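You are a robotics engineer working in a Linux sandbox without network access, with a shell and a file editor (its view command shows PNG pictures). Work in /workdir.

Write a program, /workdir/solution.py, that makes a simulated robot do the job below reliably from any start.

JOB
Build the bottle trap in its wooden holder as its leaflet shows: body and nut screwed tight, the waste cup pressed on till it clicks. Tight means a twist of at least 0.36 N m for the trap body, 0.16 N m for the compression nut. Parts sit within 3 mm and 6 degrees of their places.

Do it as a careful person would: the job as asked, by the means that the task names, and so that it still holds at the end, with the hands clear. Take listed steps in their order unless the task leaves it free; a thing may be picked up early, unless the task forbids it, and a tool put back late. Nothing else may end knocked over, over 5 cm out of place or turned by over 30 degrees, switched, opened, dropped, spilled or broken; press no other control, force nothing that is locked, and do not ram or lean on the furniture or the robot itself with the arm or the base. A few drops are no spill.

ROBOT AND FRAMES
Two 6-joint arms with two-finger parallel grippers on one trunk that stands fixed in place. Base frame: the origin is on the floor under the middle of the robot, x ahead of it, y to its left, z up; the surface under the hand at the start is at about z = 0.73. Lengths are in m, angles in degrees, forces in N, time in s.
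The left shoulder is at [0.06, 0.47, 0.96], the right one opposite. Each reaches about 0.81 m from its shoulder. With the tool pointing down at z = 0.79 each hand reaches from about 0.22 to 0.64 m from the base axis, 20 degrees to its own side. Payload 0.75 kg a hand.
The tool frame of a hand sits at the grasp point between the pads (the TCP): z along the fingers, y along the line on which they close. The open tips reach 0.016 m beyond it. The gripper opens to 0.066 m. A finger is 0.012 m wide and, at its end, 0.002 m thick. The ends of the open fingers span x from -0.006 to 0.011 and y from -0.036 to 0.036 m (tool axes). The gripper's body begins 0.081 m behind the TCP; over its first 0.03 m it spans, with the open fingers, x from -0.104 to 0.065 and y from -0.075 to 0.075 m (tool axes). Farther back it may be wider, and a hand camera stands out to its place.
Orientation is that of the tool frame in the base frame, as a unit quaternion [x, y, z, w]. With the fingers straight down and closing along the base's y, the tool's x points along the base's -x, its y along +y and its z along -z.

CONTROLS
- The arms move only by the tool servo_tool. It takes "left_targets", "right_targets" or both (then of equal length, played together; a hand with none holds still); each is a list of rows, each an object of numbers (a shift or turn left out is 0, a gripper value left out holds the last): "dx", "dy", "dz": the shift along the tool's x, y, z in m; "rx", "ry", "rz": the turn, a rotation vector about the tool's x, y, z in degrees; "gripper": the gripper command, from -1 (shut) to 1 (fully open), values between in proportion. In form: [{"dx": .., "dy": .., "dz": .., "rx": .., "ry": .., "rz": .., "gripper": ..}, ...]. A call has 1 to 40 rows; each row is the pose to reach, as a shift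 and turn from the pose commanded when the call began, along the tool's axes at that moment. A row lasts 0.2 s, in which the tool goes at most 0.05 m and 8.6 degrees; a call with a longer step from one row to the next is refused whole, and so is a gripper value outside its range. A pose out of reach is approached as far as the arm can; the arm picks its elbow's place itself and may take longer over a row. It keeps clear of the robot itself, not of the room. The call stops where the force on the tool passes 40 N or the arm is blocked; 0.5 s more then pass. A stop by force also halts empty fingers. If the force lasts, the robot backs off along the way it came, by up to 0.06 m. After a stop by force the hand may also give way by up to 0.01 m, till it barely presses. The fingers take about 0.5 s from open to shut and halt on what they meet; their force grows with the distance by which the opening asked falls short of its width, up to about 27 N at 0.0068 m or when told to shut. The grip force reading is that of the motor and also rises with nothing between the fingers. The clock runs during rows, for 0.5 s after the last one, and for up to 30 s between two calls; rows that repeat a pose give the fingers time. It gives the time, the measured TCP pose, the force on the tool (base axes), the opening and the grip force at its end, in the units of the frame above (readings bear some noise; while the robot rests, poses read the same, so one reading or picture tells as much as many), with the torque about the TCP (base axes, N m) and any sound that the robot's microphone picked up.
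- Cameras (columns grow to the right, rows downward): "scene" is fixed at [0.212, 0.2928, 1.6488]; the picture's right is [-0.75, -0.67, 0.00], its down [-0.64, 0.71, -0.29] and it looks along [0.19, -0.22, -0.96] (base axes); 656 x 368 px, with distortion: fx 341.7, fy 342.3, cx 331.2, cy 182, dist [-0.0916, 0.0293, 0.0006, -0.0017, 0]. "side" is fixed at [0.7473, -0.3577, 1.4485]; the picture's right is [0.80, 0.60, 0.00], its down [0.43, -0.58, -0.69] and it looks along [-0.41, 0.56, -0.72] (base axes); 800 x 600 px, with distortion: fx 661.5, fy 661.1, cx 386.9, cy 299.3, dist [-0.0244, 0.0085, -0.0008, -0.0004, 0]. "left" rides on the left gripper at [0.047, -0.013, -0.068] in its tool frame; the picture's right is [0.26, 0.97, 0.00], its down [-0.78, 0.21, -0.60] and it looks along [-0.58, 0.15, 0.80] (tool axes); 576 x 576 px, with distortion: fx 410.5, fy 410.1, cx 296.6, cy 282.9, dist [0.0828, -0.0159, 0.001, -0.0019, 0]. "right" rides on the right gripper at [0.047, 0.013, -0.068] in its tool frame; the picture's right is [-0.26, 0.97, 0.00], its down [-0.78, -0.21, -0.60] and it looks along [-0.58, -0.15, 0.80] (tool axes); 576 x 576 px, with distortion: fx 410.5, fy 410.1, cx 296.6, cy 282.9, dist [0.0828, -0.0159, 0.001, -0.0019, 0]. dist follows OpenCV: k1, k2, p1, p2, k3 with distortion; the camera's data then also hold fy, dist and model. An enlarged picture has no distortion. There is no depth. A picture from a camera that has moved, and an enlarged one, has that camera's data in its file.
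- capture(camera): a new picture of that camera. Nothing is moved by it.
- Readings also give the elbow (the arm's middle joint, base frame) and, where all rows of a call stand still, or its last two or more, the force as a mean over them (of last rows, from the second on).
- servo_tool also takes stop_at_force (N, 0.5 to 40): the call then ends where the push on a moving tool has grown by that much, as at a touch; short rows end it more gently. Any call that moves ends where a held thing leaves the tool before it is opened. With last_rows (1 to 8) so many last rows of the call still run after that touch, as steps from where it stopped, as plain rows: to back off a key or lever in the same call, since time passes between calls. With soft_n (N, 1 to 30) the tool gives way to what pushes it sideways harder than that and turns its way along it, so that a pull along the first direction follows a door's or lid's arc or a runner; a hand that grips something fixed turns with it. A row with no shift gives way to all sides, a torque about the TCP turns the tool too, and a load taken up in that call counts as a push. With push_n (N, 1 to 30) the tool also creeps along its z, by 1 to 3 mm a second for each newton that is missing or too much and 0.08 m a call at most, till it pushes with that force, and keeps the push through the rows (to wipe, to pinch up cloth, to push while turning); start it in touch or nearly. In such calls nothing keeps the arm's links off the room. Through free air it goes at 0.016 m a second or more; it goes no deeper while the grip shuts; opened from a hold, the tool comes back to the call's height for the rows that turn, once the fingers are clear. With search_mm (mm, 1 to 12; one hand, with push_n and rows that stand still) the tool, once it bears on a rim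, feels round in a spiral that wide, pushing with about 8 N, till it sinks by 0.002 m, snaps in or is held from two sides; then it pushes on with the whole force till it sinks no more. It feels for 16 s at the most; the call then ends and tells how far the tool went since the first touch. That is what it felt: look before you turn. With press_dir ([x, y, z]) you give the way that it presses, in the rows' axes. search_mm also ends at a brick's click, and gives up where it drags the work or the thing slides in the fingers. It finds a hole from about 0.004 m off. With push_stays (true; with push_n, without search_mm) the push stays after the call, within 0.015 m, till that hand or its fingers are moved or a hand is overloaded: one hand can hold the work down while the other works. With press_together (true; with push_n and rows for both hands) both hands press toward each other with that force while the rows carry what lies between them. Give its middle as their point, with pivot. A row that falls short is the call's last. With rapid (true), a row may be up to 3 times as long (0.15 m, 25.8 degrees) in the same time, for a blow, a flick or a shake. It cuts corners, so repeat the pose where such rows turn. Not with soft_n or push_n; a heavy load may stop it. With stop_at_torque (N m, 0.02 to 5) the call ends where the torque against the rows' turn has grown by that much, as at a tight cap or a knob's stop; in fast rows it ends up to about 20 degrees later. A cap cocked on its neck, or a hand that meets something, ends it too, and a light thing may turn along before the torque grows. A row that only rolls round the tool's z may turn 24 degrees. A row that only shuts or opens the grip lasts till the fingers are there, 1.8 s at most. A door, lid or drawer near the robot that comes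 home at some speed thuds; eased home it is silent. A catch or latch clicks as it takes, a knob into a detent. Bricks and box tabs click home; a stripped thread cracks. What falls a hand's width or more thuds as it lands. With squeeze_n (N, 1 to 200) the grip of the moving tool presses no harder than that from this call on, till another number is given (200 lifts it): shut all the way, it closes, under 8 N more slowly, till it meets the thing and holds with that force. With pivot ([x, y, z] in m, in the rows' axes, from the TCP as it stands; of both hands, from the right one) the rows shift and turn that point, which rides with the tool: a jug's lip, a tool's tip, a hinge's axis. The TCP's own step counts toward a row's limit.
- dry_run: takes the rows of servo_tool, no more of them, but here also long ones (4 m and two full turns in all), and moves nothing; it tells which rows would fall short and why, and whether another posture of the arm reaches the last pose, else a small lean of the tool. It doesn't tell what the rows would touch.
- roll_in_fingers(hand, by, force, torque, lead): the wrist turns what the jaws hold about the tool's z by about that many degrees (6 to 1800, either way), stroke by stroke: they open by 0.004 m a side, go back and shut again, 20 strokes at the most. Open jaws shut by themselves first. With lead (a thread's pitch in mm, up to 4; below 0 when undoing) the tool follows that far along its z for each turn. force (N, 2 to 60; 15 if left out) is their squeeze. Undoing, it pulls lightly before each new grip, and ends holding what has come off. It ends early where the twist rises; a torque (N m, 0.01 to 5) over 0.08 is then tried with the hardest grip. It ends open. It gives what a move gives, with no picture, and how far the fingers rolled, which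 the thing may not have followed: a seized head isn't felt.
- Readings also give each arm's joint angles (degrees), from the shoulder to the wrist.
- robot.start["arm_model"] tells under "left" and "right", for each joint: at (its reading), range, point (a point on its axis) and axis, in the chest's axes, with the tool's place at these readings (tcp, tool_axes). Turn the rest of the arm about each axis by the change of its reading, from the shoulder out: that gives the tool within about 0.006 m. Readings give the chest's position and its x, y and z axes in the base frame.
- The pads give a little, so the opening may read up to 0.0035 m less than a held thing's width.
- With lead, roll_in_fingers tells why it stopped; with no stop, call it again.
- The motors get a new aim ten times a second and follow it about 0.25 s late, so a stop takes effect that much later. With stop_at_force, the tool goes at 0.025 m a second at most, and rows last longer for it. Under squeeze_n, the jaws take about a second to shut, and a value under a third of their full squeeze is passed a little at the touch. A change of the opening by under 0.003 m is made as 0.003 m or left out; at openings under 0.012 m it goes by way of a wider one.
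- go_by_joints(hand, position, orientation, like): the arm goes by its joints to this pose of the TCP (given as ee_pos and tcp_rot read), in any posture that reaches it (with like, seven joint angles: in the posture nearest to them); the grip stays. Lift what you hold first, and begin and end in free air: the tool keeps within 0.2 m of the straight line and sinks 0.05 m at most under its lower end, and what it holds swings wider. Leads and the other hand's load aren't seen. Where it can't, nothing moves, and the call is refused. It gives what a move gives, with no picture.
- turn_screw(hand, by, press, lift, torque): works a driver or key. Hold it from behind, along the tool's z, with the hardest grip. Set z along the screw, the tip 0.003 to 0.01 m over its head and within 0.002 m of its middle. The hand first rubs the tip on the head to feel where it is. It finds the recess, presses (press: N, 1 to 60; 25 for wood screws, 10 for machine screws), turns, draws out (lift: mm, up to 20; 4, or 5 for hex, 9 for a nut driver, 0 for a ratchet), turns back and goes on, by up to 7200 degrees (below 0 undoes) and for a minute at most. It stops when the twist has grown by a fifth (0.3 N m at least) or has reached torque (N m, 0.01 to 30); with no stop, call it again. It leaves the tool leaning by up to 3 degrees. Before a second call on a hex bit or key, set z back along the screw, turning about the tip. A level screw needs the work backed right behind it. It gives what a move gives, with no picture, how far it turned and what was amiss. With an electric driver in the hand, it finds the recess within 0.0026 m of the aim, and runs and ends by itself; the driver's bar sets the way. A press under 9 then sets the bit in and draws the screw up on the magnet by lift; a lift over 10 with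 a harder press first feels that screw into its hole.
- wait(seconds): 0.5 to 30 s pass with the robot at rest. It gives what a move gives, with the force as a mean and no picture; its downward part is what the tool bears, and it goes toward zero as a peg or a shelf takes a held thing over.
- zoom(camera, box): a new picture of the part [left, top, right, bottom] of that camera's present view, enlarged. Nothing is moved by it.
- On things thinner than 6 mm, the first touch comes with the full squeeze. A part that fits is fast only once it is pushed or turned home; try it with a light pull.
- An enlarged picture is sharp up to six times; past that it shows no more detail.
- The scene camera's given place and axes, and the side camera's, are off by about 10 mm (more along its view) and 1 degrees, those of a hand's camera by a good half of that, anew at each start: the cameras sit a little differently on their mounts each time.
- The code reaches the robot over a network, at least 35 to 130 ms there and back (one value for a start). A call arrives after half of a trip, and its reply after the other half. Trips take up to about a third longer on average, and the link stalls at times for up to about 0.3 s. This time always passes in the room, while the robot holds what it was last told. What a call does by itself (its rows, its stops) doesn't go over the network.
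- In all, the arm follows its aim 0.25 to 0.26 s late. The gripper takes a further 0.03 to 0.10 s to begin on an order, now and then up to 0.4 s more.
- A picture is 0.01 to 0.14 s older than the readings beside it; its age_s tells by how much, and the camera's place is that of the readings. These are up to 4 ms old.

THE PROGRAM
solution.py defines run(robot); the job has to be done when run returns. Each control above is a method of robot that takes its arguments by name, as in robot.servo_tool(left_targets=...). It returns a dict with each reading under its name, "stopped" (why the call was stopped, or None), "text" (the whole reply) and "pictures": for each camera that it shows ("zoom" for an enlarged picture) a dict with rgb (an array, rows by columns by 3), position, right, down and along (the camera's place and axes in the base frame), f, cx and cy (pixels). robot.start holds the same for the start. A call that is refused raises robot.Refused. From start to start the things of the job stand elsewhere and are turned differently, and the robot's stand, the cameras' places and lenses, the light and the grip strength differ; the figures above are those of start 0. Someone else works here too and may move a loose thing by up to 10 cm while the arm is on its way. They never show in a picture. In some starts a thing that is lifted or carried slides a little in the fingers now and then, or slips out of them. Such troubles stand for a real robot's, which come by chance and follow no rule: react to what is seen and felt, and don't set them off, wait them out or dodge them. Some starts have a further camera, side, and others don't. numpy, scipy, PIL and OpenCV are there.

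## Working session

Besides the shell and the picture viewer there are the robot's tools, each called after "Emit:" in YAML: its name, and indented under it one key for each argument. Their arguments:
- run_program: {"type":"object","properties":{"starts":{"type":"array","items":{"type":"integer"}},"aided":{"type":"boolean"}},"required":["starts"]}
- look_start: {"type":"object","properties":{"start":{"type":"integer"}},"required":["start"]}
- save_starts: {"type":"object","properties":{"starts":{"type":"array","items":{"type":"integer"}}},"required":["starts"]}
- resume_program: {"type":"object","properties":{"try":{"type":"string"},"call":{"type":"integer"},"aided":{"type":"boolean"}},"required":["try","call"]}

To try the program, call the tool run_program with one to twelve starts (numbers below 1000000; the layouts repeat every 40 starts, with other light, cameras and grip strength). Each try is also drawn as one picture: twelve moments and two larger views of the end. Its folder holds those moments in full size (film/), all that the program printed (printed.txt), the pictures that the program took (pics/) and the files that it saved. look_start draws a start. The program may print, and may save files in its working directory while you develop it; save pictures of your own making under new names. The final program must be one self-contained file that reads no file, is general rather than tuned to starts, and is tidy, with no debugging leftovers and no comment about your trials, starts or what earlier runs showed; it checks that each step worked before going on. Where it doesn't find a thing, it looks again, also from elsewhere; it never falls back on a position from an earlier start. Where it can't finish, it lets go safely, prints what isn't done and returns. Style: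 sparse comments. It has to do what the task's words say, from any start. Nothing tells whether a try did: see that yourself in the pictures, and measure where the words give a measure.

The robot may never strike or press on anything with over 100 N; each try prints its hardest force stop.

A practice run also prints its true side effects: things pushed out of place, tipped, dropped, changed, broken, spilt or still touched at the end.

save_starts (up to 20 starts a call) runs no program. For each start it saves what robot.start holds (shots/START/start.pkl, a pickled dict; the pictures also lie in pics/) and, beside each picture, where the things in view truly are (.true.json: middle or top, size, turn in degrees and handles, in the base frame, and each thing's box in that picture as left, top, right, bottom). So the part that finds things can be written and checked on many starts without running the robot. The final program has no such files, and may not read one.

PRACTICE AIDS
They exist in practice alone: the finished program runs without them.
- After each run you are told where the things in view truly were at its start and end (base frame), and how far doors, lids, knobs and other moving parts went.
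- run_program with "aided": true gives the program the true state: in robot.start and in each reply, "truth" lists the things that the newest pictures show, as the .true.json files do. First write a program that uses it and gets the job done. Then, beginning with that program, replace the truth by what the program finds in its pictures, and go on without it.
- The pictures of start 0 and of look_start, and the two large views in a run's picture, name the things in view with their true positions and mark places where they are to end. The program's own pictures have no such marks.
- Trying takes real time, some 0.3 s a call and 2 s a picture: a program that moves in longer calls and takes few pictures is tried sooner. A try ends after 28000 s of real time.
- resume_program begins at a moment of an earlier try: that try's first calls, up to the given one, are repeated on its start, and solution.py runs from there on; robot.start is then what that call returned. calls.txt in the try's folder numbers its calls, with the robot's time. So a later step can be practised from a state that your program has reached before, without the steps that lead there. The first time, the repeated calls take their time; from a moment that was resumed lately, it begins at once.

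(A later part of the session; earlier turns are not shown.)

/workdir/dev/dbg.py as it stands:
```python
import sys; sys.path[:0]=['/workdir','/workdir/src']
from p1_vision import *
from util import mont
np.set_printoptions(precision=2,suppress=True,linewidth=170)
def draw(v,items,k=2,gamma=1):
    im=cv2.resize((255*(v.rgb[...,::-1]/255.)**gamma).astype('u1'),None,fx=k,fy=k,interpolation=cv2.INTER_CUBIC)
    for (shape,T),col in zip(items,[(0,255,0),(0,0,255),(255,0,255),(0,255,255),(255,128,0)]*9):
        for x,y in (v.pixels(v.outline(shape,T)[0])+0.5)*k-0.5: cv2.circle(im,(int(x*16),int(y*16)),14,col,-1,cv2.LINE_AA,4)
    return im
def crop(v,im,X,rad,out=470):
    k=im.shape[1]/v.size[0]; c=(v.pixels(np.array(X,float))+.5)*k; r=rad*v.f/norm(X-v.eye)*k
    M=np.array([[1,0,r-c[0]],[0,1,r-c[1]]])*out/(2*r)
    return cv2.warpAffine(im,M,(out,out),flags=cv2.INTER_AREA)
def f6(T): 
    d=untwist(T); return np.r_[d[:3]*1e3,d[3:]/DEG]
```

```bash
cd /workdir; cat src/p2_arm.py; cat src/p3_hand.py
```

```text
from p0_geo import *


# -------------------------------------------------------------------- arms

class Arm:
    """One arm: kinematics with a learnt error model, and motion that allows for joint friction."""

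    JOINTS = [0, 1, 3, 4, 5, 6]
    # joint offsets, sag, base shift and turn, camera shift and turn
    SPREAD = np.r_[[1.2 * DEG] * 6, [1.0 * DEG] * 3, [8 * MM] * 3, 0.1 * DEG, 0.1 * DEG, 2 * DEG,
                   [0.5 * MM] * 3, [0.4 * DEG] * 3]

    def __init__(self, robot, side):
        self.robot, self.side = robot, side
        self.sign = 1 if side == 'left' else -1
        model = robot.start['arm_model'][side]
        points = apply(pose(np.array(robot.start['chest axes']).T, robot.start['chest position']),
                       np.vstack([model['point'], model['tcp']]))
        self.shoulder = points[1]
        self.upper, self.fore, self.hand = (norm(points[b] - points[a]) for a, b in ((1, 3), (3, 5), (5, 7)))
        rise = points[3] - points[1]
        self.mirror = np.where([1, 0, 0, 1, 0, 1], -np.sign(model['axis'][0][2]), 1)
        waist, pitch = np.radians(model['at'][:2]) * self.mirror[:2]
        self.bend = np.arctan2(rise[0] * np.cos(waist) - rise[1] * np.sin(waist), rise[2]) - pitch
        self.limits = np.radians(model['range'])[self.JOINTS]
        self.error = np.zeros(len(self.SPREAD))
        right, along = np.array([0.2564 * self.sign, 0.9666, 0]), np.array([-0.5779, 0.1531 * self.sign, 0.8016])
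        self.mount = pose(Rotation.from_matrix(np.c_[right, np.cross(along, right), along]).as_matrix(),
                          [0.0476, -0.0126 * self.sign, -0.0683])
        self.sightings = []
        self.trim = np.zeros(6)
        self.read(robot.start)
        self.aim = self.q + self.friction(self.q).mean(0)

    # kinematics

    def chain(self, q):
        """Elbow, wrist and tool frames of the ideal arm."""
        q = np.moveaxis(np.asarray(q), -1, 0)
        elbow = shift(*self.shoulder) @ spin(2, -q[0]) @ spin(1, q[1] + self.bend) @ shift(z=self.upper)
        wrist = elbow @ spin(1, q[2] - self.bend) @ shift(z=self.fore) @ spin(2, -q[3])
        return elbow, wrist, wrist @ spin(1, q[4]) @ spin(2, -q[5]) @ shift(z=self.hand)

    def ideal(self, q):
        return self.chain(q)[2]

    def ideal_joints(self, T):
        w = T[..., :3, 3] - self.hand * T[..., :3, 2] - self.shoulder
        d = norm(w, axis=-1)
        knee = np.arccos(np.clip((d ** 2 - self.upper ** 2 - self.fore ** 2) / (2 * self.upper * self.fore), -1, 1))
        q0, q2 = -heading(w), knee + self.bend
        q1 = (np.arccos(w[..., 2] / d) - self.bend
              - np.arctan2(self.fore * np.sin(knee), self.upper + self.fore * np.cos(knee)))
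        R = spin(1, -q1 - q2) @ spin(2, q0) @ T
        return np.stack([q0, q1, q2, -heading(R[..., 2]), lean_of(R), -np.arctan2(R[..., 2, 1], -R[..., 2, 0])], -1)

    def levers(self, q):
        """How far out the elbow, the wrist and the tool are from the shoulder."""
        out = spin(2, -np.asarray(q)[..., 0])[..., :3, 0]
        return [((T[..., :3, 3] - self.shoulder) * out).sum(-1) for T in self.chain(q)]

    def offsets(self, q, error):
        e, w, t = self.levers(q)
        zero = 0 * e
        return error[:6] + np.stack([zero, error[6] * (e + w + t), error[7] * (w + t - 2 * e), zero,
                                     error[8] * 3 * (t - w), zero], -1)

    def stand(self, error):
        return shift(*self.shoulder) @ twist(error[9:15]) @ shift(*-self.shoulder)

    def tool_at(self, q, error=None):
        error = self.error if error is None else error
        return self.stand(error) @ self.ideal(q + self.offsets(q, error))

    def joints_for(self, T):
        q = self.ideal_joints(inv(self.stand(self.error)) @ T)
        return q - self.offsets(q, self.error)

    def reaches(self, q, margin=4 * DEG):
        inside = ((q > self.limits[:, 0] + margin) & (q < self.limits[:, 1] - margin)).all(-1)
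        return inside & (q[..., 2] > self.bend + 14 * DEG) & (q[..., 4] > 18 * DEG)

    def jacobian(self, q, point=(0, 0, 0)):
        T = self.ideal(q + np.vstack([np.zeros(6), 1e-6 * np.eye(6)])) @ shift(*point)
        return np.c_[T[1:, :3, 3] - T[0, :3, 3], rotvec(T[1:, :3, :3] @ T[0, :3, :3].T)].T / 1e-6

    @property
    def tool(self):
        return self.tool_at(self.q)

    @property
    def camera(self):
        return self.mount @ twist(self.error[15:])

    def calibrate(self):
        """Fits the error model to all sightings (joints, camera pose, thing's pose, weights)."""
        q, seen, place, weight = (np.array(column) for column in zip(*self.sightings))

        def misfit(x):
            error = x * self.SPREAD
            D = inv(place) @ self.tool_at(q, error) @ self.mount @ twist(error[15:]) @ inv(seen) @ place
            return np.r_[np.einsum('nij,nj->ni', weight, untwist(D)).ravel(), x]

        self.error = least_squares(misfit, self.error / self.SPREAD, loss='soft_l1', f_scale=2).x * self.SPREAD

    # readings

    def read(self, reply):
        self.reply = reply
        self.width = reply[self.side + '_grip_width']
        T = pose(Rotation.from_quat(reply[self.side + '_tcp_rot']).as_matrix(), reply[self.side + '_ee_pos'])
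        q = np.radians(reply[self.side + '_joint angles'])[self.JOINTS] * self.mirror
        F, scale = self.ideal(q), np.r_[[0.15 * MM] * 3, [0.05 * DEG] * 3]
        J = self.jacobian(q) / scale[:, None]
        gap = np.r_[T[:3, 3] - F[:3, 3], rotvec(T[:3, :3] @ F[:3, :3].T)] / scale
        self.q = q + np.linalg.solve(J.T @ J + np.eye(6) / (0.05 * DEG) ** 2, J.T @ gap)
        return reply

    def rest(self, seconds=0.5):
        return self.read(self.robot.wait(seconds=seconds))

    # motion

    def friction(self, q):
        """How far the command has to lead each joint to move it backward (row 0) or forward (row 1)."""
        e, w, t = self.levers(q)
        back = [-0.2, -0.87 - 2.6 * e - 3.1 * w, -0.84, -0.12, -0.28, -0.14]
        forth = [0.16, 0.24 - 0.9 * e - 0.55 * w - 0.5 * t, -0.02, 0.12, 0.12, 0.14]
        return np.radians([back, forth]) + self.trim

    def row_size(self, path):
        """How many rows each step of a joint path is worth."""
        T = self.ideal(path)
        steps = untwist(inv(T[:-1]) @ T[1:])
        return np.maximum(norm(steps[:, :3], axis=1) / (45 * MM), norm(steps[:, 3:], axis=1) / (8.2 * DEG))

    def send(self, aims, grip=None, **options):
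        """Plays joint commands as rows of servo_tool."""
        aims = np.vstack([self.aim, aims])
        aims = np.vstack([np.linspace(a, b, int(size) + 2)[1:]
                          for a, b, size in zip(aims, aims[1:], self.row_size(aims))])
        for first in range(0, len(aims), 40):
            steps = untwist(inv(self.ideal(self.aim)) @ self.ideal(aims[first:first + 40]))
            rows = [dict(zip(('dx', 'dy', 'dz', 'rx', 'ry', 'rz'), np.r_[d[:3], d[3:] / DEG].tolist())) for d in steps]
            if grip is not None:
                rows = [dict(row, gripper=float(np.clip(grip / 0.033 - 1, -1, 1))) for row in rows]
            reply = self.read(self.robot.servo_tool(**{self.side + '_targets': rows}, **options))
            self.aim = aims[first + len(rows) - 1].copy()
            if reply['stopped']:
                self.aim = self.q + self.friction(self.q).mean(0)
                break
        return reply

    def follow(self, path, extra=0.0, **options):
        """Takes the joints along a path, the command leading each by its friction."""
        at, lead, way, aims = self.q.copy(), self.aim - self.q, np.zeros(6), []
        for q in path:
            moving = np.abs(q - at) > 0.04 * DEG
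            way = np.where(moving, np.sign(q - at), way)
            band = self.friction(q) + extra
            wanted = np.where(way > 0, band[1], np.where(way < 0, band[0], np.clip(lead, *band)))
            if np.abs(wanted - lead).max() > 0.5 * DEG:
                aims += [at + (lead + wanted) / 2, at + wanted]
            lead, at = wanted, np.where(moving, q, at)
            aims.append(at + lead)
        return self.send(aims + aims[-1:], **options)

    def path_to(self, T, step=15 * MM, turn=5 * DEG):
        A = self.tool
        count = int(max(norm(T[:3, 3] - A[:3, 3]) / step, norm(rotvec(T[:3, :3] @ A[:3, :3].T)) / turn)) + 1
        return self.joints_for(np.array([between(A, T, (k + 1) / count) for k in range(count)]))

    def line(self, T, step=15 * MM, **options):
        return self.follow(self.path_to(T, step), **options)

    def sweep(self, a, b):
        """The straight way through joint space, in steps that one row can make."""
        path = a + np.linspace(0, 1, 201)[:, None] * (b - a)
        gone = np.r_[0, np.cumsum(np.maximum(1.25 * self.row_size(path), np.abs(b - a).max() / 200 / (9 * DEG)))]
        return path[np.searchsorted(gone, np.linspace(0, gone[-1], int(gone[-1]) + 2)[1:] - 1e-9)]

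    def travel(self, q, **options):
        self.trim = np.zeros(6)
        return self.follow(self.sweep(self.q, q), **options)
from p1_vision import *
from p2_arm import *


# ------------------------------------------------------------------- hands

OPEN = 66 * MM
PADS = shift(3.6 * MM, 0, 12 * MM)


def frame_in(lens, camera, point, radius):
    """The zoom box that shows a ball round a point."""
    size, X = np.array(lens['rgb'].shape[1::-1]), apply(inv(camera), point)
    half = size / 2 * np.clip(2 * radius * lens['f'] / X[2] / size.min(), 1 / 6, 1)
    middle = np.clip(X[:2] / X[2] * lens['f'] + [lens['cx'], lens['cy']], half, size - half)
    return np.r_[middle - half, middle + half].tolist()


class Hand(Arm):
    """An arm with its gripper and camera."""

    STIFFNESS = np.array([118, 126, 196, 33, 86, 20.0])

    def __init__(self, robot, side):
        super().__init__(robot, side)
        self.lens = robot.start['pictures'][side]

    def look(self, point=None, radius=None, screens=()):
        camera = self.tool @ self.camera
        if point is None:
            picture = self.robot.capture(camera=self.side)['pictures'][self.side]
        else:
            box = frame_in(self.lens, camera, point, radius)
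            picture = self.robot.zoom(camera=self.side, box=box)['pictures']['zoom']
        return View(picture, camera, [(finger_solids(self.width), self.tool)] + list(screens))

    def find_mount(self, views):
        """Places the camera on the hand by where it sees the open fingers."""
        rgb = np.median([view.rgb for view in views], 0).astype(np.uint8)
        view = View(dict({key: self.lens[key] for key in ('position', 'right', 'down', 'along', 'f', 'cx', 'cy')},
                         rgb=rgb), self.mount)
        found = max((search(view, finger_outline(self.width), shift(z=z * MM), [5 * MM] * 3 + [1e-4] * 3, 14 * MM)
                     for z in (-7, 0, 7)), key=lambda found: found.score)
        self.mount = inv(found.pose) @ self.mount
        return found.score

    def sight(self, q, view, found, place):
        """Notes where the camera was, from its view of a fixed thing whose place is known."""
        seen = place @ inv(found.pose) @ view.camera
        cover = inv(found.information + np.eye(6)) + np.diag([0.2 * MM] * 3 + [0.08 * DEG] * 3) ** 2
        self.sightings.append((q, seen, place, np.linalg.cholesky(inv(cover)).T))

    def grip(self, width, rows=1, **options):
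        return self.send([self.aim] * rows, width, **options)

    def relax(self):
        """Centres the command in the friction band, so that the arm doesn't creep."""
        middle = self.q + self.friction(self.q).mean(0)
        self.send([(self.aim + middle) / 2, middle])

    def settle(self, T, tolerance=0.6 * MM, tries=6, point=(0, 0, 0)):
        """Goes to a pose nearby and corrects until a point of the tool is where it should be."""
        for _ in range(tries):
            if norm((apply(T, point) - apply(self.tool, point)) * [1, 1, 0.6]) < tolerance:
                break
            self.line(T)
            self.trim = np.clip(self.trim + 0.4 * (self.joints_for(T) - self.q), -0.5 * DEG, 0.5 * DEG)

    def strain(self, force, point):
        """The lead on the joints that makes the tool bear on something with a force."""
        torque = self.jacobian(self.q, point)[:3].T @ force
        band = self.friction(self.q)
        share = np.clip(torque / self.STIFFNESS / (0.3 * DEG), -1, 1)
        return torque / self.STIFFNESS + band.mean(0) + share * (band[1] - band[0]) / 2

    def effort(self):
        """The joint torques that the motors exert beyond the arm's weight."""
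        wrench = np.r_[self.reply[self.side + '_wrist_force'], self.reply[self.side + '_torque']]
        return -self.jacobian(self.q, (0, 0, -self.hand)).T @ wrench
```

```bash
cd /workdir; cat dev/ex.py; cat solution.py; cat dev/util.py 2>/dev/null || cat util.py; cat m.py
```

```text
import sys,time,pickle; sys.path[:0]=['/workdir/dev','/workdir/src','/workdir']
from base import Log
from p3_hand import *
from dbg import draw,crop,f6,mont
NAMES={'trap bowl':'bowl','bowl seal':'bowl seal','trap body':'body','inlet tube':'tube','tube seal':'tube seal','compression nut':'nut','waste cup':'cup','basket strainer':'strainer'}
CNT=[0]
def snap(v,items,tag):
    CNT[0]+=1; cv2.imwrite('d%02d_%s.jpg'%(CNT[0],tag.replace(' ','_')),draw(v,items,1.5))
def calib(A,H):
    to=heading(H[:3,3]-A.shoulder); views=[]; qs=[]
    for k,(az,lean,roll,h,back) in enumerate([(0,10,0,.16,.06),(0,25,-50,.14,.08),(30,15,60,.16,.06),(0,0,120,.2,-.0),(-40,20,-110,.18,.0),(40,35,0,.15,.11),(-30,20,30,.22,.05)]):
        R=pointing(to+az*DEG,lean*DEG,roll*DEG); cam=R@A.camera
        # picture centre a bit short of the holder
        d=unit(cam[:3,2]+.35*R[:3,2]); eye=H[:3,3]+.016*UP-d*(h+.06)/-d[2]
        T=shift(*eye-cam[:3,3])@R
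        q=A.joints_for(T)
        for _ in range(20):
            if q[2]>A.bend+.3: break
            T=shift(*-.01*unit((T[:3,3]-A.shoulder)*[1,1,0]))@T; q=A.joints_for(T)
        A.travel(q); A.relax()
        v=A.look(); views.append(v); qs.append(A.q.copy())
        t=time.time()
        f=search(v,SHAPES['holder'],H,[.01]*3+[.04]*3,.04 if k==0 else .012)
        f=fit([v],SHAPES['holder'],f.pose,[.01]*3+[.04]*3)
        print(k,q/DEG,(A.q-q)/DEG,T[:3,3]*1e3,f6(inv(H)@f.pose),'%.2f %d'%(f.score,f.count),'%.2fs'%(time.time()-t)); snap(v,[(SHAPES['holder'],f.pose)],'cal')
        A.sight(A.q.copy(),v,f,H); A.SPREAD=Arm.SPREAD.copy(); A.SPREAD[15:18]=4*MM; A.calibrate()
    m=A.mount.copy(); print('mount',A.find_mount(views),f6(A.mount@inv(m)),'from holder',m[:3,:3]@A.error[15:18]*1e3)
    A.SPREAD=Arm.SPREAD; A.error[15:18]=0; A.calibrate(); print(A.error/A.SPREAD)
    for q,seen,place,w in A.sightings: print('  res',f6(inv(place)@A.tool_at(q)@A.camera@inv(seen)@place))
def save(obj): pickle.dump(obj,open('/workdir/v/state.pkl','wb'))
def state(A): return {k:v for k,v in A.__dict__.items() if k not in('robot','reply','lens')}
class W: pass
def ck(name,w):
    rs=[A.robot for A in w.hands]
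    for A in w.hands: A.robot=None
    pickle.dump(w,open('/workdir/v/ck_%s.pkl'%name,'wb'))
    for A,r in zip(w.hands,rs): A.robot=r
def load(name,robot):
    w=pickle.load(open('/workdir/v/ck_%s.pkl'%name,'rb'))
    for A in w.hands: A.robot=robot; A.trim=getattr(A,'trim',np.zeros(6))
    return w
def tru(A,name):
    r=A.robot.capture(camera='side')
    for t in r.get('truth',[]):
        if NAMES.get(t['name'])==name: print('   TRUE',name,t['centre'],t['size'],t['yaw'],t['tilt'],t['foot_top_z'])
def side(A,X,tag,rad=.07,cam='side'):
    p=A.robot.capture(camera=cam)['pictures'][cam]
    z=A.robot.zoom(camera=cam,box=frame_in(p,View(p).given,np.array(X),rad))['pictures']['zoom']
    CNT[0]+=1; cv2.imwrite('d%02d_%s.jpg'%(CNT[0],tag),z['rgb'][...,::-1])
def grasp_pose(T,height,az,pitch): return T@shift(z=height)@spin(2,az)@spin(1,np.pi-pitch)@inv(PADS)
def mid(name,T):
    P=np.vstack([s.corners() for s in SHAPES[name]]); lo,hi=P.min(0),P.max(0)
    return apply(T,(lo+hi)/2),norm(hi-lo)/2
def see(A,name,T,spread,span,screens=(),tag='see',level=False):
    c,r=mid(name,T); v=A.look(c,r+span,screens)
    f=search(v,SHAPES[name],T,spread,span,level); f=fit([v],SHAPES[name],f.pose,spread,(4,3))
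    print(tag,name,'d',f6(inv(T)@f.pose),'at',f.pose[:3,3]*1e3,'lean %.1f'%(lean_of(f.pose)/DEG),'%.2f %d'%(f.score,f.count)); snap(v,[(SHAPES[name],f.pose)],tag+name)
    return f.pose
def err(A,T): return f6(A.tool@shift()@inv(T)@shift(*T[:3,3]))[:3]-T[:3,3]*1e3, rotvec(A.tool[:3,:3]@T[:3,:3].T)/DEG
def pick(A,name,T,height,az,pitch,width=0,yaw=False,lift=.1,G=None,**opt):
    sp=[.005,.005,.001,.003,.003,.2 if yaw else 1e-4] if G is None else [.005]*3+[.05]*3
    g=(lambda T:grasp_pose(T,height,az-heading(T[:3,0]),pitch)) if G is None else G
    for h in (.12,):
        A.travel(A.joints_for(shift(z=h)@g(T)),grip=OPEN)
    A.line(shift(z=.06)@g(T)); T=see(A,name,T,sp,.01,level=True)
    A.line(shift(z=.025)@g(T)); A.relax(); T=see(A,name,T,sp,.003,level=True)
    A.settle(shift(z=.025)@g(T)); A.line(g(T),8*MM); A.settle(g(T),.8*MM,2); print('at grasp',*err(A,g(T)))
    A.grip(width,**opt); print('gripped %.1f mm %.1f N'%(A.width*1e3,A.reply[A.side+'_gripper_force']),*err(A,g(T)))
    I=inv(A.tool)@T; 
    A.line(shift(z=lift)@A.tool); A.relax()
    return inv(A.tool)@see(A,name,A.tool@I,[.002]*3+[.05,.05,.05 if yaw or G else 1e-4],.003,tag='held')
def rep(A,I,S,tag):
    d=f6(inv(S)@A.tool@I); r=A.reply
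    print(tag,d,'F',np.array(r[A.side+'_wrist_force']),'lead',(A.aim-A.q-A.friction(A.q).mean(0))/DEG,'w %.1f'%(A.width*1e3),r['stopped'] or '',r.get('sound',''),[l for l in r['text'].split('\n') if 'sound' in l or 'heard' in l]); return d
def approach(A,name,T,g,sp=[.005,.005,.001,.003,.003,1e-4],screens=()):
    A.travel(A.joints_for(shift(z=.13)@g(T)),grip=OPEN)
    A.line(shift(z=.05)@g(T)); T=see(A,name,T,sp,.01,screens,level=True)
    A.line(shift(z=.018)@g(T)); A.relax(); T=see(A,name,T,sp,.003,screens,level=True)
    A.settle(shift(z=.018)@g(T)); A.line(g(T),8*MM); A.settle(g(T),.8*MM,2); A.relax(); print('at grasp',*err(A,g(T)))
    return T
def gr(A,wd,**o):
    A.grip(wd,**o); print('grip %.1f -> %.1f mm %.1f N'%(wd*1e3,A.width*1e3,A.reply[A.side+'_gripper_force']))
def oval(A,name,T,screens=(),tag='oval'):
    """fit with squash along the closing axis"""
    c,r=mid(name,T); v=A.look(c,r+.004,screens); out=[]
    y=A.tool[:3,1]; T=T@spin(2,heading(T[:3,:3].T@y)-np.pi/2)
    class Ov:
        def __init__(s,b,ky,kx): s.b=b; s.k=np.array([kx,ky,1.])
        def edges(s,e,st):
            P,D=s.b.edges(e,st); u=unit(P*[1,1,0]); return P+u*(s.k-1)*[1,1,0],D
        def blocks(s,P,e):
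            u=unit(P*[1,1,0]); return s.b.blocks(P-u*(s.k-1)*[1,1,0],e)
    for sq in np.arange(0,8.1,.5):
      for gx in (0,1):
        sh=[Ov(SHAPES[name][0],1-sq/2*MM,1+gx*sq/2*MM)]
        f=fit([v],sh,T,[.002]*3+[.05,.05,1e-4],(16,8,4,3)); out.append((f.score,sq,gx,f,sh))
    sc,sq,gx,f,sh=max(out,key=lambda o:o[0])
    print(tag,'w %.1f'%(A.width*1e3),'squash',sq,gx,'%.2f'%sc,f6(inv(T)@f.pose),f.pose[:3,3]*1e3); snap(v,[(sh,f.pose)],tag)
    return f.pose
def wall(T,r,z,az,pitch,sd=1): return T@spin(2,az-heading(T[:3,0]))@shift(y=sd*r,z=z)@spin(1,np.pi-pitch)@shift(-3.6*MM,0,-13.6*MM)
def tz(A,p):
    """torque about the vertical through p, from joint efforts"""
    e=A.effort(); J=A.jacobian(A.q,apply(inv(A.tool),p)); return np.linalg.solve(J.T,e)
def txt(A):
    known=('time_s','left','right','chest')
    return [l for l in A.reply['text'].split('\n') if not l.startswith(known)]
import sys; sys.path[:0]=['/workdir/dev','/workdir/src']
from ex import *
def run(robot):
    w=load('d',robot); A=w.hands[0]; H=w.H; T=w.T
    A.line(shift(z=.04)@A.tool)
    to=heading(H[:3,3]-A.shoulder)
    C=shift(*H[:2,3],T[2,3]+.0015); g=lambda a:grasp_pose(C,.072,to+a,0)
    A.travel(A.joints_for(shift(z=.04)@g(40*DEG)))
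    A.settle(g(40*DEG),1*MM); A.relax(); gr(A,0)
    A.follow(A.joints_for(np.array([g(a*DEG) for a in range(47,141,7)]))); tru(A,'body'); tru(A,'bowl')
    for k in range(5):
        if k: A.settle(g(140*DEG),1*MM); A.relax(); gr(A,0)
        r=A.follow(A.joints_for(np.array([shift(z=-.001-(140-a)/360*.002)@g(a*DEG) for a in range(133,-99,-7)])),stop_at_torque=.15)
        print(*err(A,g(-98*DEG)),A.effort()[5],txt(A)); tru(A,'body'); tru(A,'bowl')
        if r['stopped']: break
        A.relax(); gr(A,.054); C=shift(z=-.0013)@C
        A.follow(A.joints_for(np.array([g(a*DEG) for a in range(-91,141,7)])))
    A.relax(); gr(A,OPEN); A.line(shift(z=.04)@A.tool); tru(A,'body')
    ck('g',w)
import json,glob,os,pickle,numpy as np,cv2
def mont(ims,cols,path,scale=1.0,labels=None):
    ims=[cv2.resize(i,None,fx=scale,fy=scale,interpolation=cv2.INTER_AREA if scale<1 else cv2.INTER_CUBIC) if scale!=1 else i.copy() for i in ims]
    ims=[cv2.cvtColor(i,cv2.COLOR_GRAY2BGR) if i.ndim==2 else i for i in ims]
    h=max(i.shape[0] for i in ims); w=max(i.shape[1] for i in ims)
    rows=(len(ims)+cols-1)//cols
    o=np.zeros((rows*h,cols*w,3),np.uint8)
    for j,im in enumerate(ims):
        if labels is not None: cv2.putText(im,str(labels[j]),(4,18),0,0.6,(0,255,255),2)
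        o[(j//cols)*h:(j//cols)*h+im.shape[0],(j%cols)*w:(j%cols)*w+im.shape[1]]=im
    cv2.imwrite(path,o)
def start(s): return pickle.load(open(f'shots/{s}/start.pkl','rb'))
def truth(s):
    th={}
    for f in glob.glob(f'shots/{s}/pics/*.true.json'):
        for t in json.load(open(f))['things']: th[t['name']]=t
    return th
def bgr(p): return cv2.cvtColor(p['rgb'],cv2.COLOR_RGB2BGR)
def plots(series,cols,path,W=420,H=300):
    """series: list of (title,[(x,y,colour,line)])"""
    ims=[]
    for title,ss in series:
        im=np.full((H,W,3),255,'u1'); X=np.concatenate([s[0] for s in ss]); Y=np.concatenate([s[1] for s in ss])
        x0,x1,y0,y1=X.min(),X.max()+1e-9,Y.min(),Y.max()+1e-9
        f=lambda x,y:(int(45+(x-x0)/(x1-x0)*(W-55)),int(H-20-(y-y0)/(y1-y0)*(H-45)))
        for lo,hi,ax in((x0,x1,0),(y0,y1,1)):
            st=10**np.floor(np.log10((hi-lo)/3)); st*=5 if (hi-lo)/st>16 else 2 if (hi-lo)/st>8 else 1
            for t in np.arange(np.ceil(lo/st),hi/st)*st:
                a,b=(f(t,y0),f(t,y1)) if ax==0 else (f(x0,t),f(x1,t)); cv2.line(im,a,b,(225,225,225))
                cv2.putText(im,'%g'%round(t,6),(a[0]-10,H-5) if ax==0 else (2,a[1]+4),0,.38,(0,0,0))
        for s in ss:
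            P=[f(x,y) for x,y in zip(s[0],s[1])]; c=s[2] if len(s)>2 else (200,0,0)
            for p in P: cv2.circle(im,p,2,c,-1)
            if len(s)>3: cv2.polylines(im,[np.array(P)],False,c)
        cv2.putText(im,title,(50,15),0,.5,(0,0,0)); ims.append(im)
    mont(ims,cols,path)
import sys,glob,cv2
from util import mont
run=glob.glob(f'runs/{sys.argv[1]}*')[0]; fs=sorted(glob.glob(run+'/d*.jpg'))
sel=eval(sys.argv[2]) if len(sys.argv)>2 else range(len(fs))
S=int(sys.argv[3]) if len(sys.argv)>3 else 450
ims=[];lab=[]
for i in sel:
    im=cv2.imread(fs[i]); k=S/max(im.shape[:2]); ims.append(cv2.resize(im,None,fx=k,fy=k,interpolation=cv2.INTER_AREA)); lab.append(fs[i].split('/')[-1][:-4])
mont(ims,min(len(ims),1400//S),'v/a.png',labels=lab)
```

View /workdir/start0/pics/000_side.png

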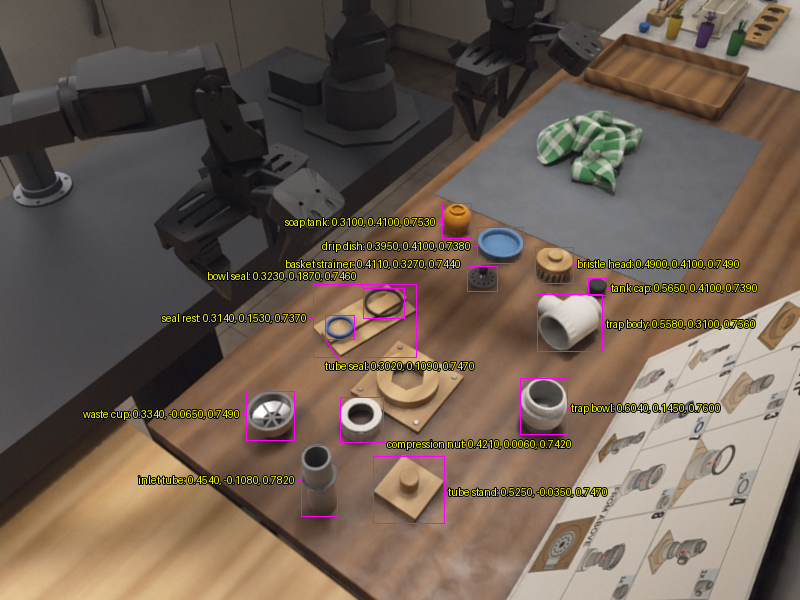

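```bash
cd /workdir; cat dev/base.py dev/dbg.py dev/bundle.py; ls runs; ls runs/027_start0; tail -30 runs/027_start0/calls.txt; cat runs/027_start0/printed.txt | tail -60
```

```text
import numpy as np, pickle, time, os
from scipy.spatial.transform import Rotation as Rot
def pose(R=np.eye(3),p=(0,0,0)):
    T=np.eye(4); T[:3,:3]=R; T[:3,3]=p; return T
def rot(v): return Rot.from_rotvec(v).as_matrix()
def rvec(R): return Rot.from_matrix(R).as_rotvec()
inv=np.linalg.inv
class Log:
    """Robot proxy that keeps every call."""
    def __init__(s,robot):
        s.r=robot; s.start=robot.start; s.Refused=robot.Refused; s.f=open('log.pkl','wb'); s.n=0
        s.put('start',{},robot.start)
    def put(s,name,kw,r):
        d={k:v for k,v in r.items()}
        if 'pictures' in d:
            import cv2
            d['pictures']={c:{**{a:b for a,b in p.items() if a!='rgb'},'png':cv2.imencode('.png',p['rgb'],[cv2.IMWRITE_PNG_COMPRESSION,1])[1]} for c,p in d['pictures'].items()}
        pickle.dump((s.n,name,kw,d),s.f); s.f.flush()
    def note(s,**kw): pickle.dump((s.n,'note',kw,{}),s.f); s.f.flush()
    def __getattr__(s,name):
        def call(**kw):
            s.n+=1
            r=getattr(s.r,name)(**kw); s.put(name,kw,r); return r
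        return call
def readlog(run):
    import glob,cv2
    f=open(glob.glob(f'/workdir/runs/{run}*/log.pkl')[0],'rb'); out=[]
    while True:
        try: e=pickle.load(f)
        except Exception: break
        for p in e[3].get('pictures',{}).values(): p['rgb']=cv2.imdecode(p.pop('png'),1)
        out.append(e)
    return out
def reading(r,h): return pose(Rot.from_quat(r[h+'_tcp_rot']).as_matrix(),r[h+'_ee_pos'])
class Kin:
    def __init__(s,m,chest=(0,0,0.96)):
        k=[0,1,3,4,5,6]
        s.at=np.radians(m['at'])[k]; s.pt=np.array(m['point'])[k]+chest; s.ax=np.array(m['axis'])[k]; s.ax/=np.linalg.norm(s.ax,axis=1)[:,None]
        s.rng=np.radians(m['range'])[k]
        s.T0=pose(Rot.from_matrix(np.array(m['tool_axes']).T).as_matrix(),np.array(m['tcp'])+chest)
    def fk(s,q,full=False):
        T=np.eye(4); P=[];A=[]
        for i in range(6):
            P.append(T[:3,:3]@s.pt[i]+T[:3,3]); A.append(T[:3,:3]@s.ax[i])
            R=rot(s.ax[i]*(q[i]-s.at[i])); T=T@pose(R,s.pt[i]-R@s.pt[i])
        T=T@s.T0
        if not full: return T
        P=np.array(P);A=np.array(A)
        return T,np.vstack([np.cross(A,T[:3,3]-P).T,A.T]),P,A
    def ik(s,T,q):
        q=np.array(q,float)
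        for _ in range(60):
            F,J,_,_=s.fk(q,True)
            e=np.r_[T[:3,3]-F[:3,3],rvec(T[:3,:3]@F[:3,:3].T)]
            if np.abs(e).max()<1e-6: return q
            d=np.linalg.solve(J.T@J+1e-6*np.eye(6),J.T@e); q+=d*min(1,0.3/np.abs(d).max())
        return None
def joints(r,h): return np.radians(r[h+'_joint angles'])[[0,1,3,4,5,6]]
DOWN=np.diag([-1.,1,-1])
def tool(yaw=0,tilt=0,az=None):
    """yaw: heading of -x tool; tilt: lean of the fingers toward azimuth az"""
    az=yaw if az is None else az
    a=np.radians(az)
    return rot(np.radians(tilt)*np.array([np.sin(a),-np.cos(a),0]))@rot([0,0,np.radians(yaw)])@DOWN
class Arm0:
    def __init__(s,robot,h):
        s.r=robot;s.h=h;s.last=robot.start;s.cmd=reading(robot.start,h);s.kin=Kin(robot.start['arm_model'][h])
    def rows(s,Ts,grip=None,**kw):
        out=[]
        for T in Ts:
            D=inv(s.cmd)@T; v=np.degrees(rvec(D[:3,:3]))
            row=dict(dx=D[0,3],dy=D[1,3],dz=D[2,3],rx=v[0],ry=v[1],rz=v[2]); row={k:float(x) for k,x in row.items()}
            if grip is not None: row['gripper']=grip
            out.append(row)
        s.last=s.r.servo_tool(**{s.h+'_targets':out},**kw); s.cmd=Ts[-1].copy(); s.r.note(hand=s.h,cmd=s.cmd)
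        if s.last['stopped']: print('stopped',s.last['stopped'])
        return s.last
    def line(s,T,step=0.03,ang=7,hold=1,**kw):
        A=s.cmd; v=rvec(T[:3,:3]@A[:3,:3].T); d=T[:3,3]-A[:3,3]
        n=max(1,int(np.ceil(max(np.linalg.norm(d)/step,np.degrees(np.linalg.norm(v))/ang))))
        Ts=[pose(rot(v*k/n)@A[:3,:3],A[:3,3]+d*k/n) for k in range(1,n+1)]+[T]*hold
        for i in range(0,len(Ts),40): r=s.rows(Ts[i:i+40],**kw)
        return r
    def go(s,T,like=None):
        kw={} if like is None else {'like':like}
        s.last=s.r.go_by_joints(hand=s.h,position=[float(x) for x in T[:3,3]],orientation=[float(x) for x in Rot.from_matrix(T[:3,:3]).as_quat()],**kw); s.cmd=T.copy(); s.r.note(hand=s.h,cmd=s.cmd)
        return s.last
    @property
    def T(s): return reading(s.last,s.h)
def project(p,X):
    P=np.asarray(X,float)-p['position']; a=P@p['along']; u=P@p['right']/a; v=P@p['down']/a
    k=p.get('dist',[0]*5); r2=u*u+v*v; d=1+k[0]*r2+k[1]*r2*r2
    return np.stack([p['f']*(u*d+2*k[2]*u*v+k[3]*(r2+2*u*u))+p['cx'],p.get('fy',p['f'])*(v*d+k[2]*(r2+2*v*v)+2*k[3]*u*v)+p['cy']],-1)
def zoom_at(robot,cam,p,X,times):
    h,w=p['rgb'].shape[:2]; u,v=project(p,X)
    a,b=w/times/2,h/times/2
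    u=np.clip(u,a,w-a); v=np.clip(v,b,h-b)
    return robot.zoom(camera=cam,box=[float(u-a),float(v-b),float(u+a),float(v+b)])
import sys; sys.path[:0]=['/workdir','/workdir/src']
from p1_vision import *
from util import mont
np.set_printoptions(precision=2,suppress=True,linewidth=170)
def draw(v,items,k=2,gamma=1):
    im=cv2.resize((255*(v.rgb[...,::-1]/255.)**gamma).astype('u1'),None,fx=k,fy=k,interpolation=cv2.INTER_CUBIC)
    for (shape,T),col in zip(items,[(0,255,0),(0,0,255),(255,0,255),(0,255,255),(255,128,0)]*9):
        for x,y in (v.pixels(v.outline(shape,T)[0])+0.5)*k-0.5: cv2.circle(im,(int(x*16),int(y*16)),14,col,-1,cv2.LINE_AA,4)
    return im
def crop(v,im,X,rad,out=470):
    k=im.shape[1]/v.size[0]; c=(v.pixels(np.array(X,float))+.5)*k; r=rad*v.f/norm(X-v.eye)*k
    M=np.array([[1,0,r-c[0]],[0,1,r-c[1]]])*out/(2*r)
    return cv2.warpAffine(im,M,(out,out),flags=cv2.INTER_AREA)
def f6(T): 
    d=untwist(T); return np.r_[d[:3]*1e3,d[3:]/DEG]
from vis0 import *
def bundle(build,p,views,Ts,sig,psig,reaches=(8,6,5,4,3,3,2.5,2.5),masks=None,quiet=False):
    p=np.array(p,float); p0=p.copy(); psig=np.array(psig,float)*np.ones(len(p)); Ts=list(Ts); T0=list(Ts); sig=np.array(sig,float)
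    for R in reaches:
        sh=build(p); shs=[build(p+1e-5*np.eye(len(p))[k]) for k in range(len(p))]
        items=[]
        for i,v in enumerate(views):
            T=Ts[i]; eye=inv(T)[:3,3]; st=4*T[2,3]/v.f
            P,D,I,ok=edges(sh,eye,st,False); Pc=apply(T,P); u=v.px(Pc); ok&=((u>3)&(u<v.size-4)).all(1)
            if masks is not None and masks[i] is not None: ok[ok]=~masks[i][u[ok,1].astype(int),u[ok,0].astype(int)]
            dP=[]
            for s2 in shs:
                Q=np.vstack([c.edges(eye,st)[0] for c in s2])
                dP.append((Q-P)[ok]/1e-5 if Q.shape==P.shape else 0*P[ok])
            P,D,Pc=P[ok],D[ok],Pc[ok]
            u,n,off,resp=scan(v,Pc,D@T[:3,:3].T,R); g=jac(v,Pc,n)@T[:3,:3]
            E=inv(T0[i])@T
            items.append((np.c_[g,np.cross(P,g)],np.array([(g*x).sum(1) for x in dP]).T,off,resp,np.r_[E[:3,3],rvec(E[:3,:3])]))
        ds=np.zeros((len(views),6)); dp=np.zeros(len(p))
        for sg in np.geomspace(R/2,max(0.6,R/5),8):
            S=np.diag(psig**-2); b=-(p+dp-p0)/psig**2; keep=[]; hits=[]
            for (J,K,off,resp,d0),d in zip(items,ds):
                r=off-(J@d+K@dp)[:,None]; w=resp*np.exp(-r*r/(2*sg*sg)); W=w.sum(1); hits.append((resp*np.exp(-r*r/2)).max(1).mean()); r=(w*r).sum(1)/(W+1e-12); W=W/(W+0.2)/sg**2
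                A=inv((J.T*W)@J+np.diag(sig**-2)); B=(J.T*W)@K; a=(J.T*W)@r-(d0+d)/sig**2
                S+=(K.T*W)@K-B.T@A@B; b+=(K.T*W)@r-B.T@A@a; keep.append((A,B,a))
            x=np.linalg.solve(S,b); dp+=x
            for i,(A,B,a) in enumerate(keep): ds[i]+=A@(a-B@x)
        p=p+dp; Ts=[T@twist(d) for T,d in zip(Ts,ds)]
    if not quiet: print('p',np.round(p,2).tolist(),'\n sd',np.round(np.sqrt(np.diag(inv(S))),2).tolist(),'hit',np.round(np.mean(hits),2))
    return p,Ts
001_start0
003_start0
004_start0
005_start0
007_start0
007_start1
007_start2
008_start0
009_start0
010_start0
011_start0
012_start0
013_start0
014_start0
015_start0
016_start0
017_start0
018_start0
019_start0
019_start1
019_start2
020_start0
021_start0
022_start0
023_start0
024_start0
025_start0
026_start0
027_start0
028_start0
calls.txt
d01_seebody.jpg
d02_x.jpg
film
film.png
pics
printed.txt
solution.py
214 318.8 s capture
215 320.4 s wait
216 321.8 s servo_tool
217 321.8 s capture
218 323.4 s wait
219 323.5 s capture
220 323.5 s capture
221 324.9 s servo_tool
222 325.0 s capture
223 326.6 s wait
224 327.9 s servo_tool
225 327.9 s capture
226 329.5 s wait
227 330.9 s servo_tool
228 331.0 s capture
229 332.6 s wait
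230 333.9 s servo_tool
231 333.9 s capture
232 335.5 s wait
233 335.6 s capture
234 335.6 s capture
235 337.0 s servo_tool
236 337.1 s capture
237 338.7 s wait
238 340.0 s servo_tool
239 340.1 s capture
240 341.6 s wait
241 343.0 s servo_tool
242 343.1 s capture
243 344.6 s wait
grip 66.0 -> 65.5 mm 0.0 N
see body d [ 0.11  0.07  0.2  -0.22  0.67 -0.42] at [432.11  87.08 786.4 ] lean 0.7 0.56 545
grip 0.0 -> 56.9 mm 27.0 N
   TRUE body [0.442, 0.081, 0.826] [0.081, 0.058, 0.08] -51.0 0 [0.786, 0.866]
-55 [-0.04 -0.71 -0.1 ] [-0.09 -0.08  0.15] eff5 -0.07 -0.12 [] 0.0569 yaw -55.8 lean 0.8
-58 [-0.   -0.64 -0.2 ] [-0.11 -0.05  0.5 ] eff5 -0.09 -0.06 [] 0.0569 yaw -58.4 lean 0.7
-61 [-0.05 -0.59 -0.3 ] [-0.14 -0.01  0.26] eff5 -0.12 -0.09 [] 0.0569 yaw -61.5 lean 0.7
-64 [ 0.11 -0.68 -0.26] [-0.21 -0.    0.51] eff5 -0.17 -0.11 [] 0.0569 yaw -64.4 lean 0.9
   TRUE body [0.44, 0.08, 0.826] [0.081, 0.058, 0.08] -63.0 0 [0.786, 0.866]
   TRUE bowl [0.435, 0.09, 0.768] [0.058, 0.058, 0.06] -94.0 0 [0.738, 0.798]
-67 [-0.06 -0.83 -0.24] [-0.15 -0.09  0.96] eff5 -0.25 -0.28 [] 0.0569 yaw -66.8 lean 0.8
-70 [-0.22 -0.55 -0.17] [-0.13  0.01  1.08] eff5 -0.36 -0.30 [] 0.0569 yaw -69.5 lean 0.8
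-73 [-0.06 -0.51 -0.12] [-0.11  0.06  1.74] eff5 -0.48 -0.39 [] 0.0569 yaw -72.0 lean 0.7
-76 [ 0.06 -0.63 -0.2 ] [-0.12  0.08  2.48] eff5 -0.66 -0.63 [] 0.0569 yaw -74.2 lean 0.8
   TRUE body [0.439, 0.079, 0.826] [0.081, 0.058, 0.08] -73.0 0 [0.786, 0.866]
   TRUE bowl [0.435, 0.09, 0.768] [0.058, 0.058, 0.06] -95.0 0 [0.738, 0.798]
-79 [ 0.17 -0.76  0.26] [-0.24  0.11  2.23] eff5 -0.58 -0.59 [] 0.0569 yaw -75.6 lean 0.8
-82 [-0.08 -0.5   0.33] [-0.2   0.08  1.53] eff5 -0.46 -0.45 [] 0.0566 yaw -77.4 lean 0.8
-85 [-0.23 -1.48 -0.08] [-0.21 -0.2   1.95] eff5 -0.54 -0.48 [] 0.0562 yaw -79.6 lean 0.6
-88 [ 0.21 -1.11 -0.09] [-0.42  0.05  3.01] eff5 -0.83 -0.78 [] 0.0562 yaw -82.1 lean 0.7
   TRUE body [0.438, 0.079, 0.826] [0.081, 0.058, 0.08] -75.0 0 [0.786, 0.866]
   TRUE bowl [0.435, 0.09, 0.768] [0.058, 0.058, 0.06] -95.0 0 [0.738, 0.798]
-91 [ 0.22 -0.8  -0.46] [-0.3  -0.01  3.57] eff5 -0.94 -0.89 [] 0.0562 yaw -84.8 lean 0.7
-94 [ 0.12 -0.54 -0.45] [-0.21 -0.03  3.63] eff5 -1.09 -0.97 [] 0.0562 yaw -88.4 lean 0.7
-97 [-0.11 -0.78 -0.57] [-0.19  0.09  4.25] eff5 -1.21 -1.16 [] 0.0562 yaw -90.5 lean 0.6
```

```bash
cd /workdir; cat runs/027_start0/solution.py; cat runs/026_start0/solution.py; cat runs/024_start0/solution.py; cat runs/022_start0/solution.py
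```

```text
import sys; sys.path[:0]=['/workdir/dev','/workdir/src']
from ex import *
def run(robot):
    w=load('e',robot); A=w.hands[0]; H=w.H; C=w.C; to=w.to
    A.relax(); gr(A,OPEN); A.line(shift(z=.02)@A.tool)
    C=shift(*H[:2,3],.7862); g=lambda a:grasp_pose(C,.048,a*DEG,0)
    A.travel(A.joints_for(shift(z=.045)@g(2)))
    T=see(A,'body',C@spin(2,2*DEG),[.002]*3+[.02,.02,.05],.003); C=shift(*apply(T,[0,0,.048])-[0,0,.048])
    A.settle(shift(z=.02)@g(2)); A.settle(g(2),1*MM); A.relax(); gr(A,0)
    A.follow(A.joints_for(np.array([g(a) for a in range(-4,-53,-6)])))
    T=T@spin(2,-54*DEG); tru(A,'body'); w.T=T; w.C=C; ck('f',w)
    for a in range(-55,-100,-3):
        A.follow(A.joints_for(np.array([shift(z=-.001)@g(a)]))); e1=A.effort()[5]
        v=A.look(); f=fit([v],SHAPES['body'],T,[.002]*3+[.02,.02,.1]); T=f.pose; A.rest(1)
        print(a,*err(A,g(a)),'eff5 %.2f %.2f'%(e1,A.effort()[5]),txt(A),A.width,'yaw %.1f lean %.1f'%(heading(T[:3,0])/DEG,lean_of(T)/DEG))
        if a%4==0: tru(A,'body'); tru(A,'bowl')
    snap(v,[(SHAPES['body'],T)],'x')
import sys; sys.path[:0]=['/workdir/dev','/workdir/src']
from ex import *
def run(robot):
    w=load('d',robot); A=w.hands[0]; H=w.H; T=w.T
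    A.line(shift(z=.04)@A.tool)
    to=heading(H[:3,3]-A.shoulder)
    C=shift(*H[:2,3],T[2,3]+.0015); g=lambda a:grasp_pose(C,.072,to+a,0)@shift(x=.002)
    A.travel(A.joints_for(shift(z=.04)@g(140*DEG)))
    for k in range(3):
        A.settle(g(140*DEG),1*MM); A.relax(); gr(A,0)
        A.follow(A.joints_for(np.array([shift(z=-.001-(140-a)/360*.002)@g(a*DEG) for a in range(133,-141,-7)])))
        print(*err(A,g(-140*DEG)),A.effort()[5])
        A.relax(); gr(A,.054); C=shift(z=-.00155)@C
        A.follow(A.joints_for(np.array([g(a*DEG) for a in range(-133,141,7)])))
    A.settle(g(140*DEG),1*MM); A.relax(); gr(A,0); tru(A,'body'); w.C=C; w.to=to
    ck('e',w); print('ck')
    for a in range(134,-60,-6):
        A.follow(A.joints_for(np.array([shift(z=-.001)@g(a*DEG)])))
        print(140-a,*err(A,g(a*DEG)),'eff5 %.2f'%A.effort()[5],txt(A),A.width)
        if a%30==20: tru(A,'body')
import sys; sys.path[:0]=['/workdir/dev','/workdir/src']
from ex import *
def run(robot):
    w=load('c',robot); A=w.hands[0]; H=w.H; B=w.B
    A.line(shift(z=.1)@A.tool,grip=OPEN)
    Rb=(spin(2,165*DEG)@spin(1,13*DEG)@spin(0,np.pi/2))[:3,:3]; T=pose(Rb,np.array([.555,.308,.756])-Rb@[.0115,0,.04])
    g=lambda T:grasp_pose(T,.0735,heading(T[2,:3]),-55*DEG)
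    print(A.joints_for(g(T))/DEG)
    sp=[.005]*3+[.05,.05,.05]
    A.travel(A.joints_for(shift(z=.13)@g(T)))
    A.line(g(T)@shift(z=-.06)); T=see(A,'body',T,sp,.01,level=True)
    A.line(g(T)@shift(z=-.03)); A.relax(); T=see(A,'body',T,sp,.003,level=True); print('axis',T[:3,2],T[:3,0])
    A.settle(g(T)@shift(z=-.025)); A.line(g(T),8*MM); A.settle(g(T),.8*MM,2); A.relax(); print('at grasp',*err(A,g(T)))
    gr(A,0); I=inv(A.tool)@T
    A.line(shift(z=.14)@A.tool); A.relax()
    I=inv(A.tool)@see(A,'body',A.tool@I,[.002]*3+[.05]*3,.003,tag='held')
    S0=shift(*B[:2,3],.738+.0478); best=None
    for yaw in np.arange(0,360,10)*DEG:
        q=A.joints_for(np.array([shift(z=z)@S0@spin(2,yaw)@inv(I) for z in (0,.07)]))
        if A.reaches(q).all() and q[:,4].min()>30*DEG:
            c=np.abs(q[1]-A.q).sum(); 
            if best is None or c<best[0]: best=(c,yaw,q[1])
    print(best[1]/DEG,best[2]/DEG,A.q/DEG); S=S0@spin(2,best[1])
    print('path z',A.tool_at(A.sweep(A.q,best[2]))[:,2,3].min())
    A.travel(best[2]); A.line(shift(z=.024)@S@inv(I)); A.relax()
    I=inv(A.tool)@see(A,'body',A.tool@I,[.002]*3+[.05]*3,.003,tag='held')
    see(A,'holder',H,[.003]*3+[.02]*3,.003,[(SHAPES['body'],A.tool@I),(SHAPES['bowl'],B)])
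    A.settle(shift(z=.017)@S@inv(I),point=I[:3,3]); rep(A,I,S,'above')
    for z in (13,11,9,7,5,3):
        A.line(shift(z=z*MM)@S@inv(I),2*MM); d=rep(A,I,S,'z %d'%z)
        if d[2]>z+3: break
    see(A,'body',A.tool@I,[.002]*3+[.05]*3,.003,tag='held')
    side(A,H[:3,3]+.08*UP,'in',.06); A.relax(); T=A.tool@I; gr(A,OPEN); A.line(A.tool@shift(z=-.03))
    w.T=see(A,'body',T,[.002]*3+[.05]*3,.003); tru(A,'body'); side(A,H[:3,3]+.08*UP,'in',.06)
    ck('d',w)
import sys; sys.path[:0]=['/workdir/dev','/workdir/src']
from ex import *
def run(robot):
    w=load('b',robot); A=w.hands[0]; T=w.T; H=w.H; B=w.B
    g=lambda T:wall(T,.0273,.0008,-105*DEG,0)
    A.line(shift(z=.015)@A.tool); A.line(shift(z=.012)@g(T),grip=.016); A.settle(shift(z=.008)@g(T)); A.settle(g(T),.6*MM); A.relax(); print('at',*err(A,g(T)))
    gr(A,0); I=inv(A.tool)@T
    A.line(shift(z=.08)@A.tool); A.relax()
    I=inv(A.tool)@see(A,'bowl seal',A.tool@I,[.002]*3+[.1,.1,1e-4],.003,tag='held')
    S=shift(*B[:2,3],.738+.0438)@spin(2,heading((A.tool@I)[:3,0])+40*DEG)
    A.travel(A.joints_for(shift(z=.05)@S@inv(I))); A.line(shift(z=.024)@S@inv(I)); A.relax()
    I=inv(A.tool)@see(A,'bowl seal',A.tool@I,[.002]*3+[.05,.05,1e-4],.003,tag='held')
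    B=see(A,'bowl',B,[.002]*3+[.01]*3,.003,[(SHAPES['holder'],H),(SHAPES['bowl seal'],A.tool@I)])
    S[:2,3]=apply(B,[0,0,.06])[:2]
    print('tip in ring',apply(inv(I),[.0036,0,.0136])*1e3)
    A.settle(shift(z=.019)@S@inv(I)); rep(A,I,S,'above')
    A.settle(shift(z=.016)@S@inv(I)); A.relax(); rep(A,I,S,'above')
    see(A,'bowl seal',A.tool@I,[.002]*3+[.05,.05,1e-4],.003,[(SHAPES['bowl'],B)],tag='held')
    side(A,H[:3,3]+.06*UP,'in',.04); gr(A,.014); side(A,H[:3,3]+.06*UP,'in',.04); A.line(shift(z=.03)@A.tool)
    see(A,'bowl seal',S,[.002]*3+[.05,.05,1e-4],.003,[(SHAPES['bowl'],B)]); tru(A,'bowl seal'); w.B=B
    ck('c',w)
```

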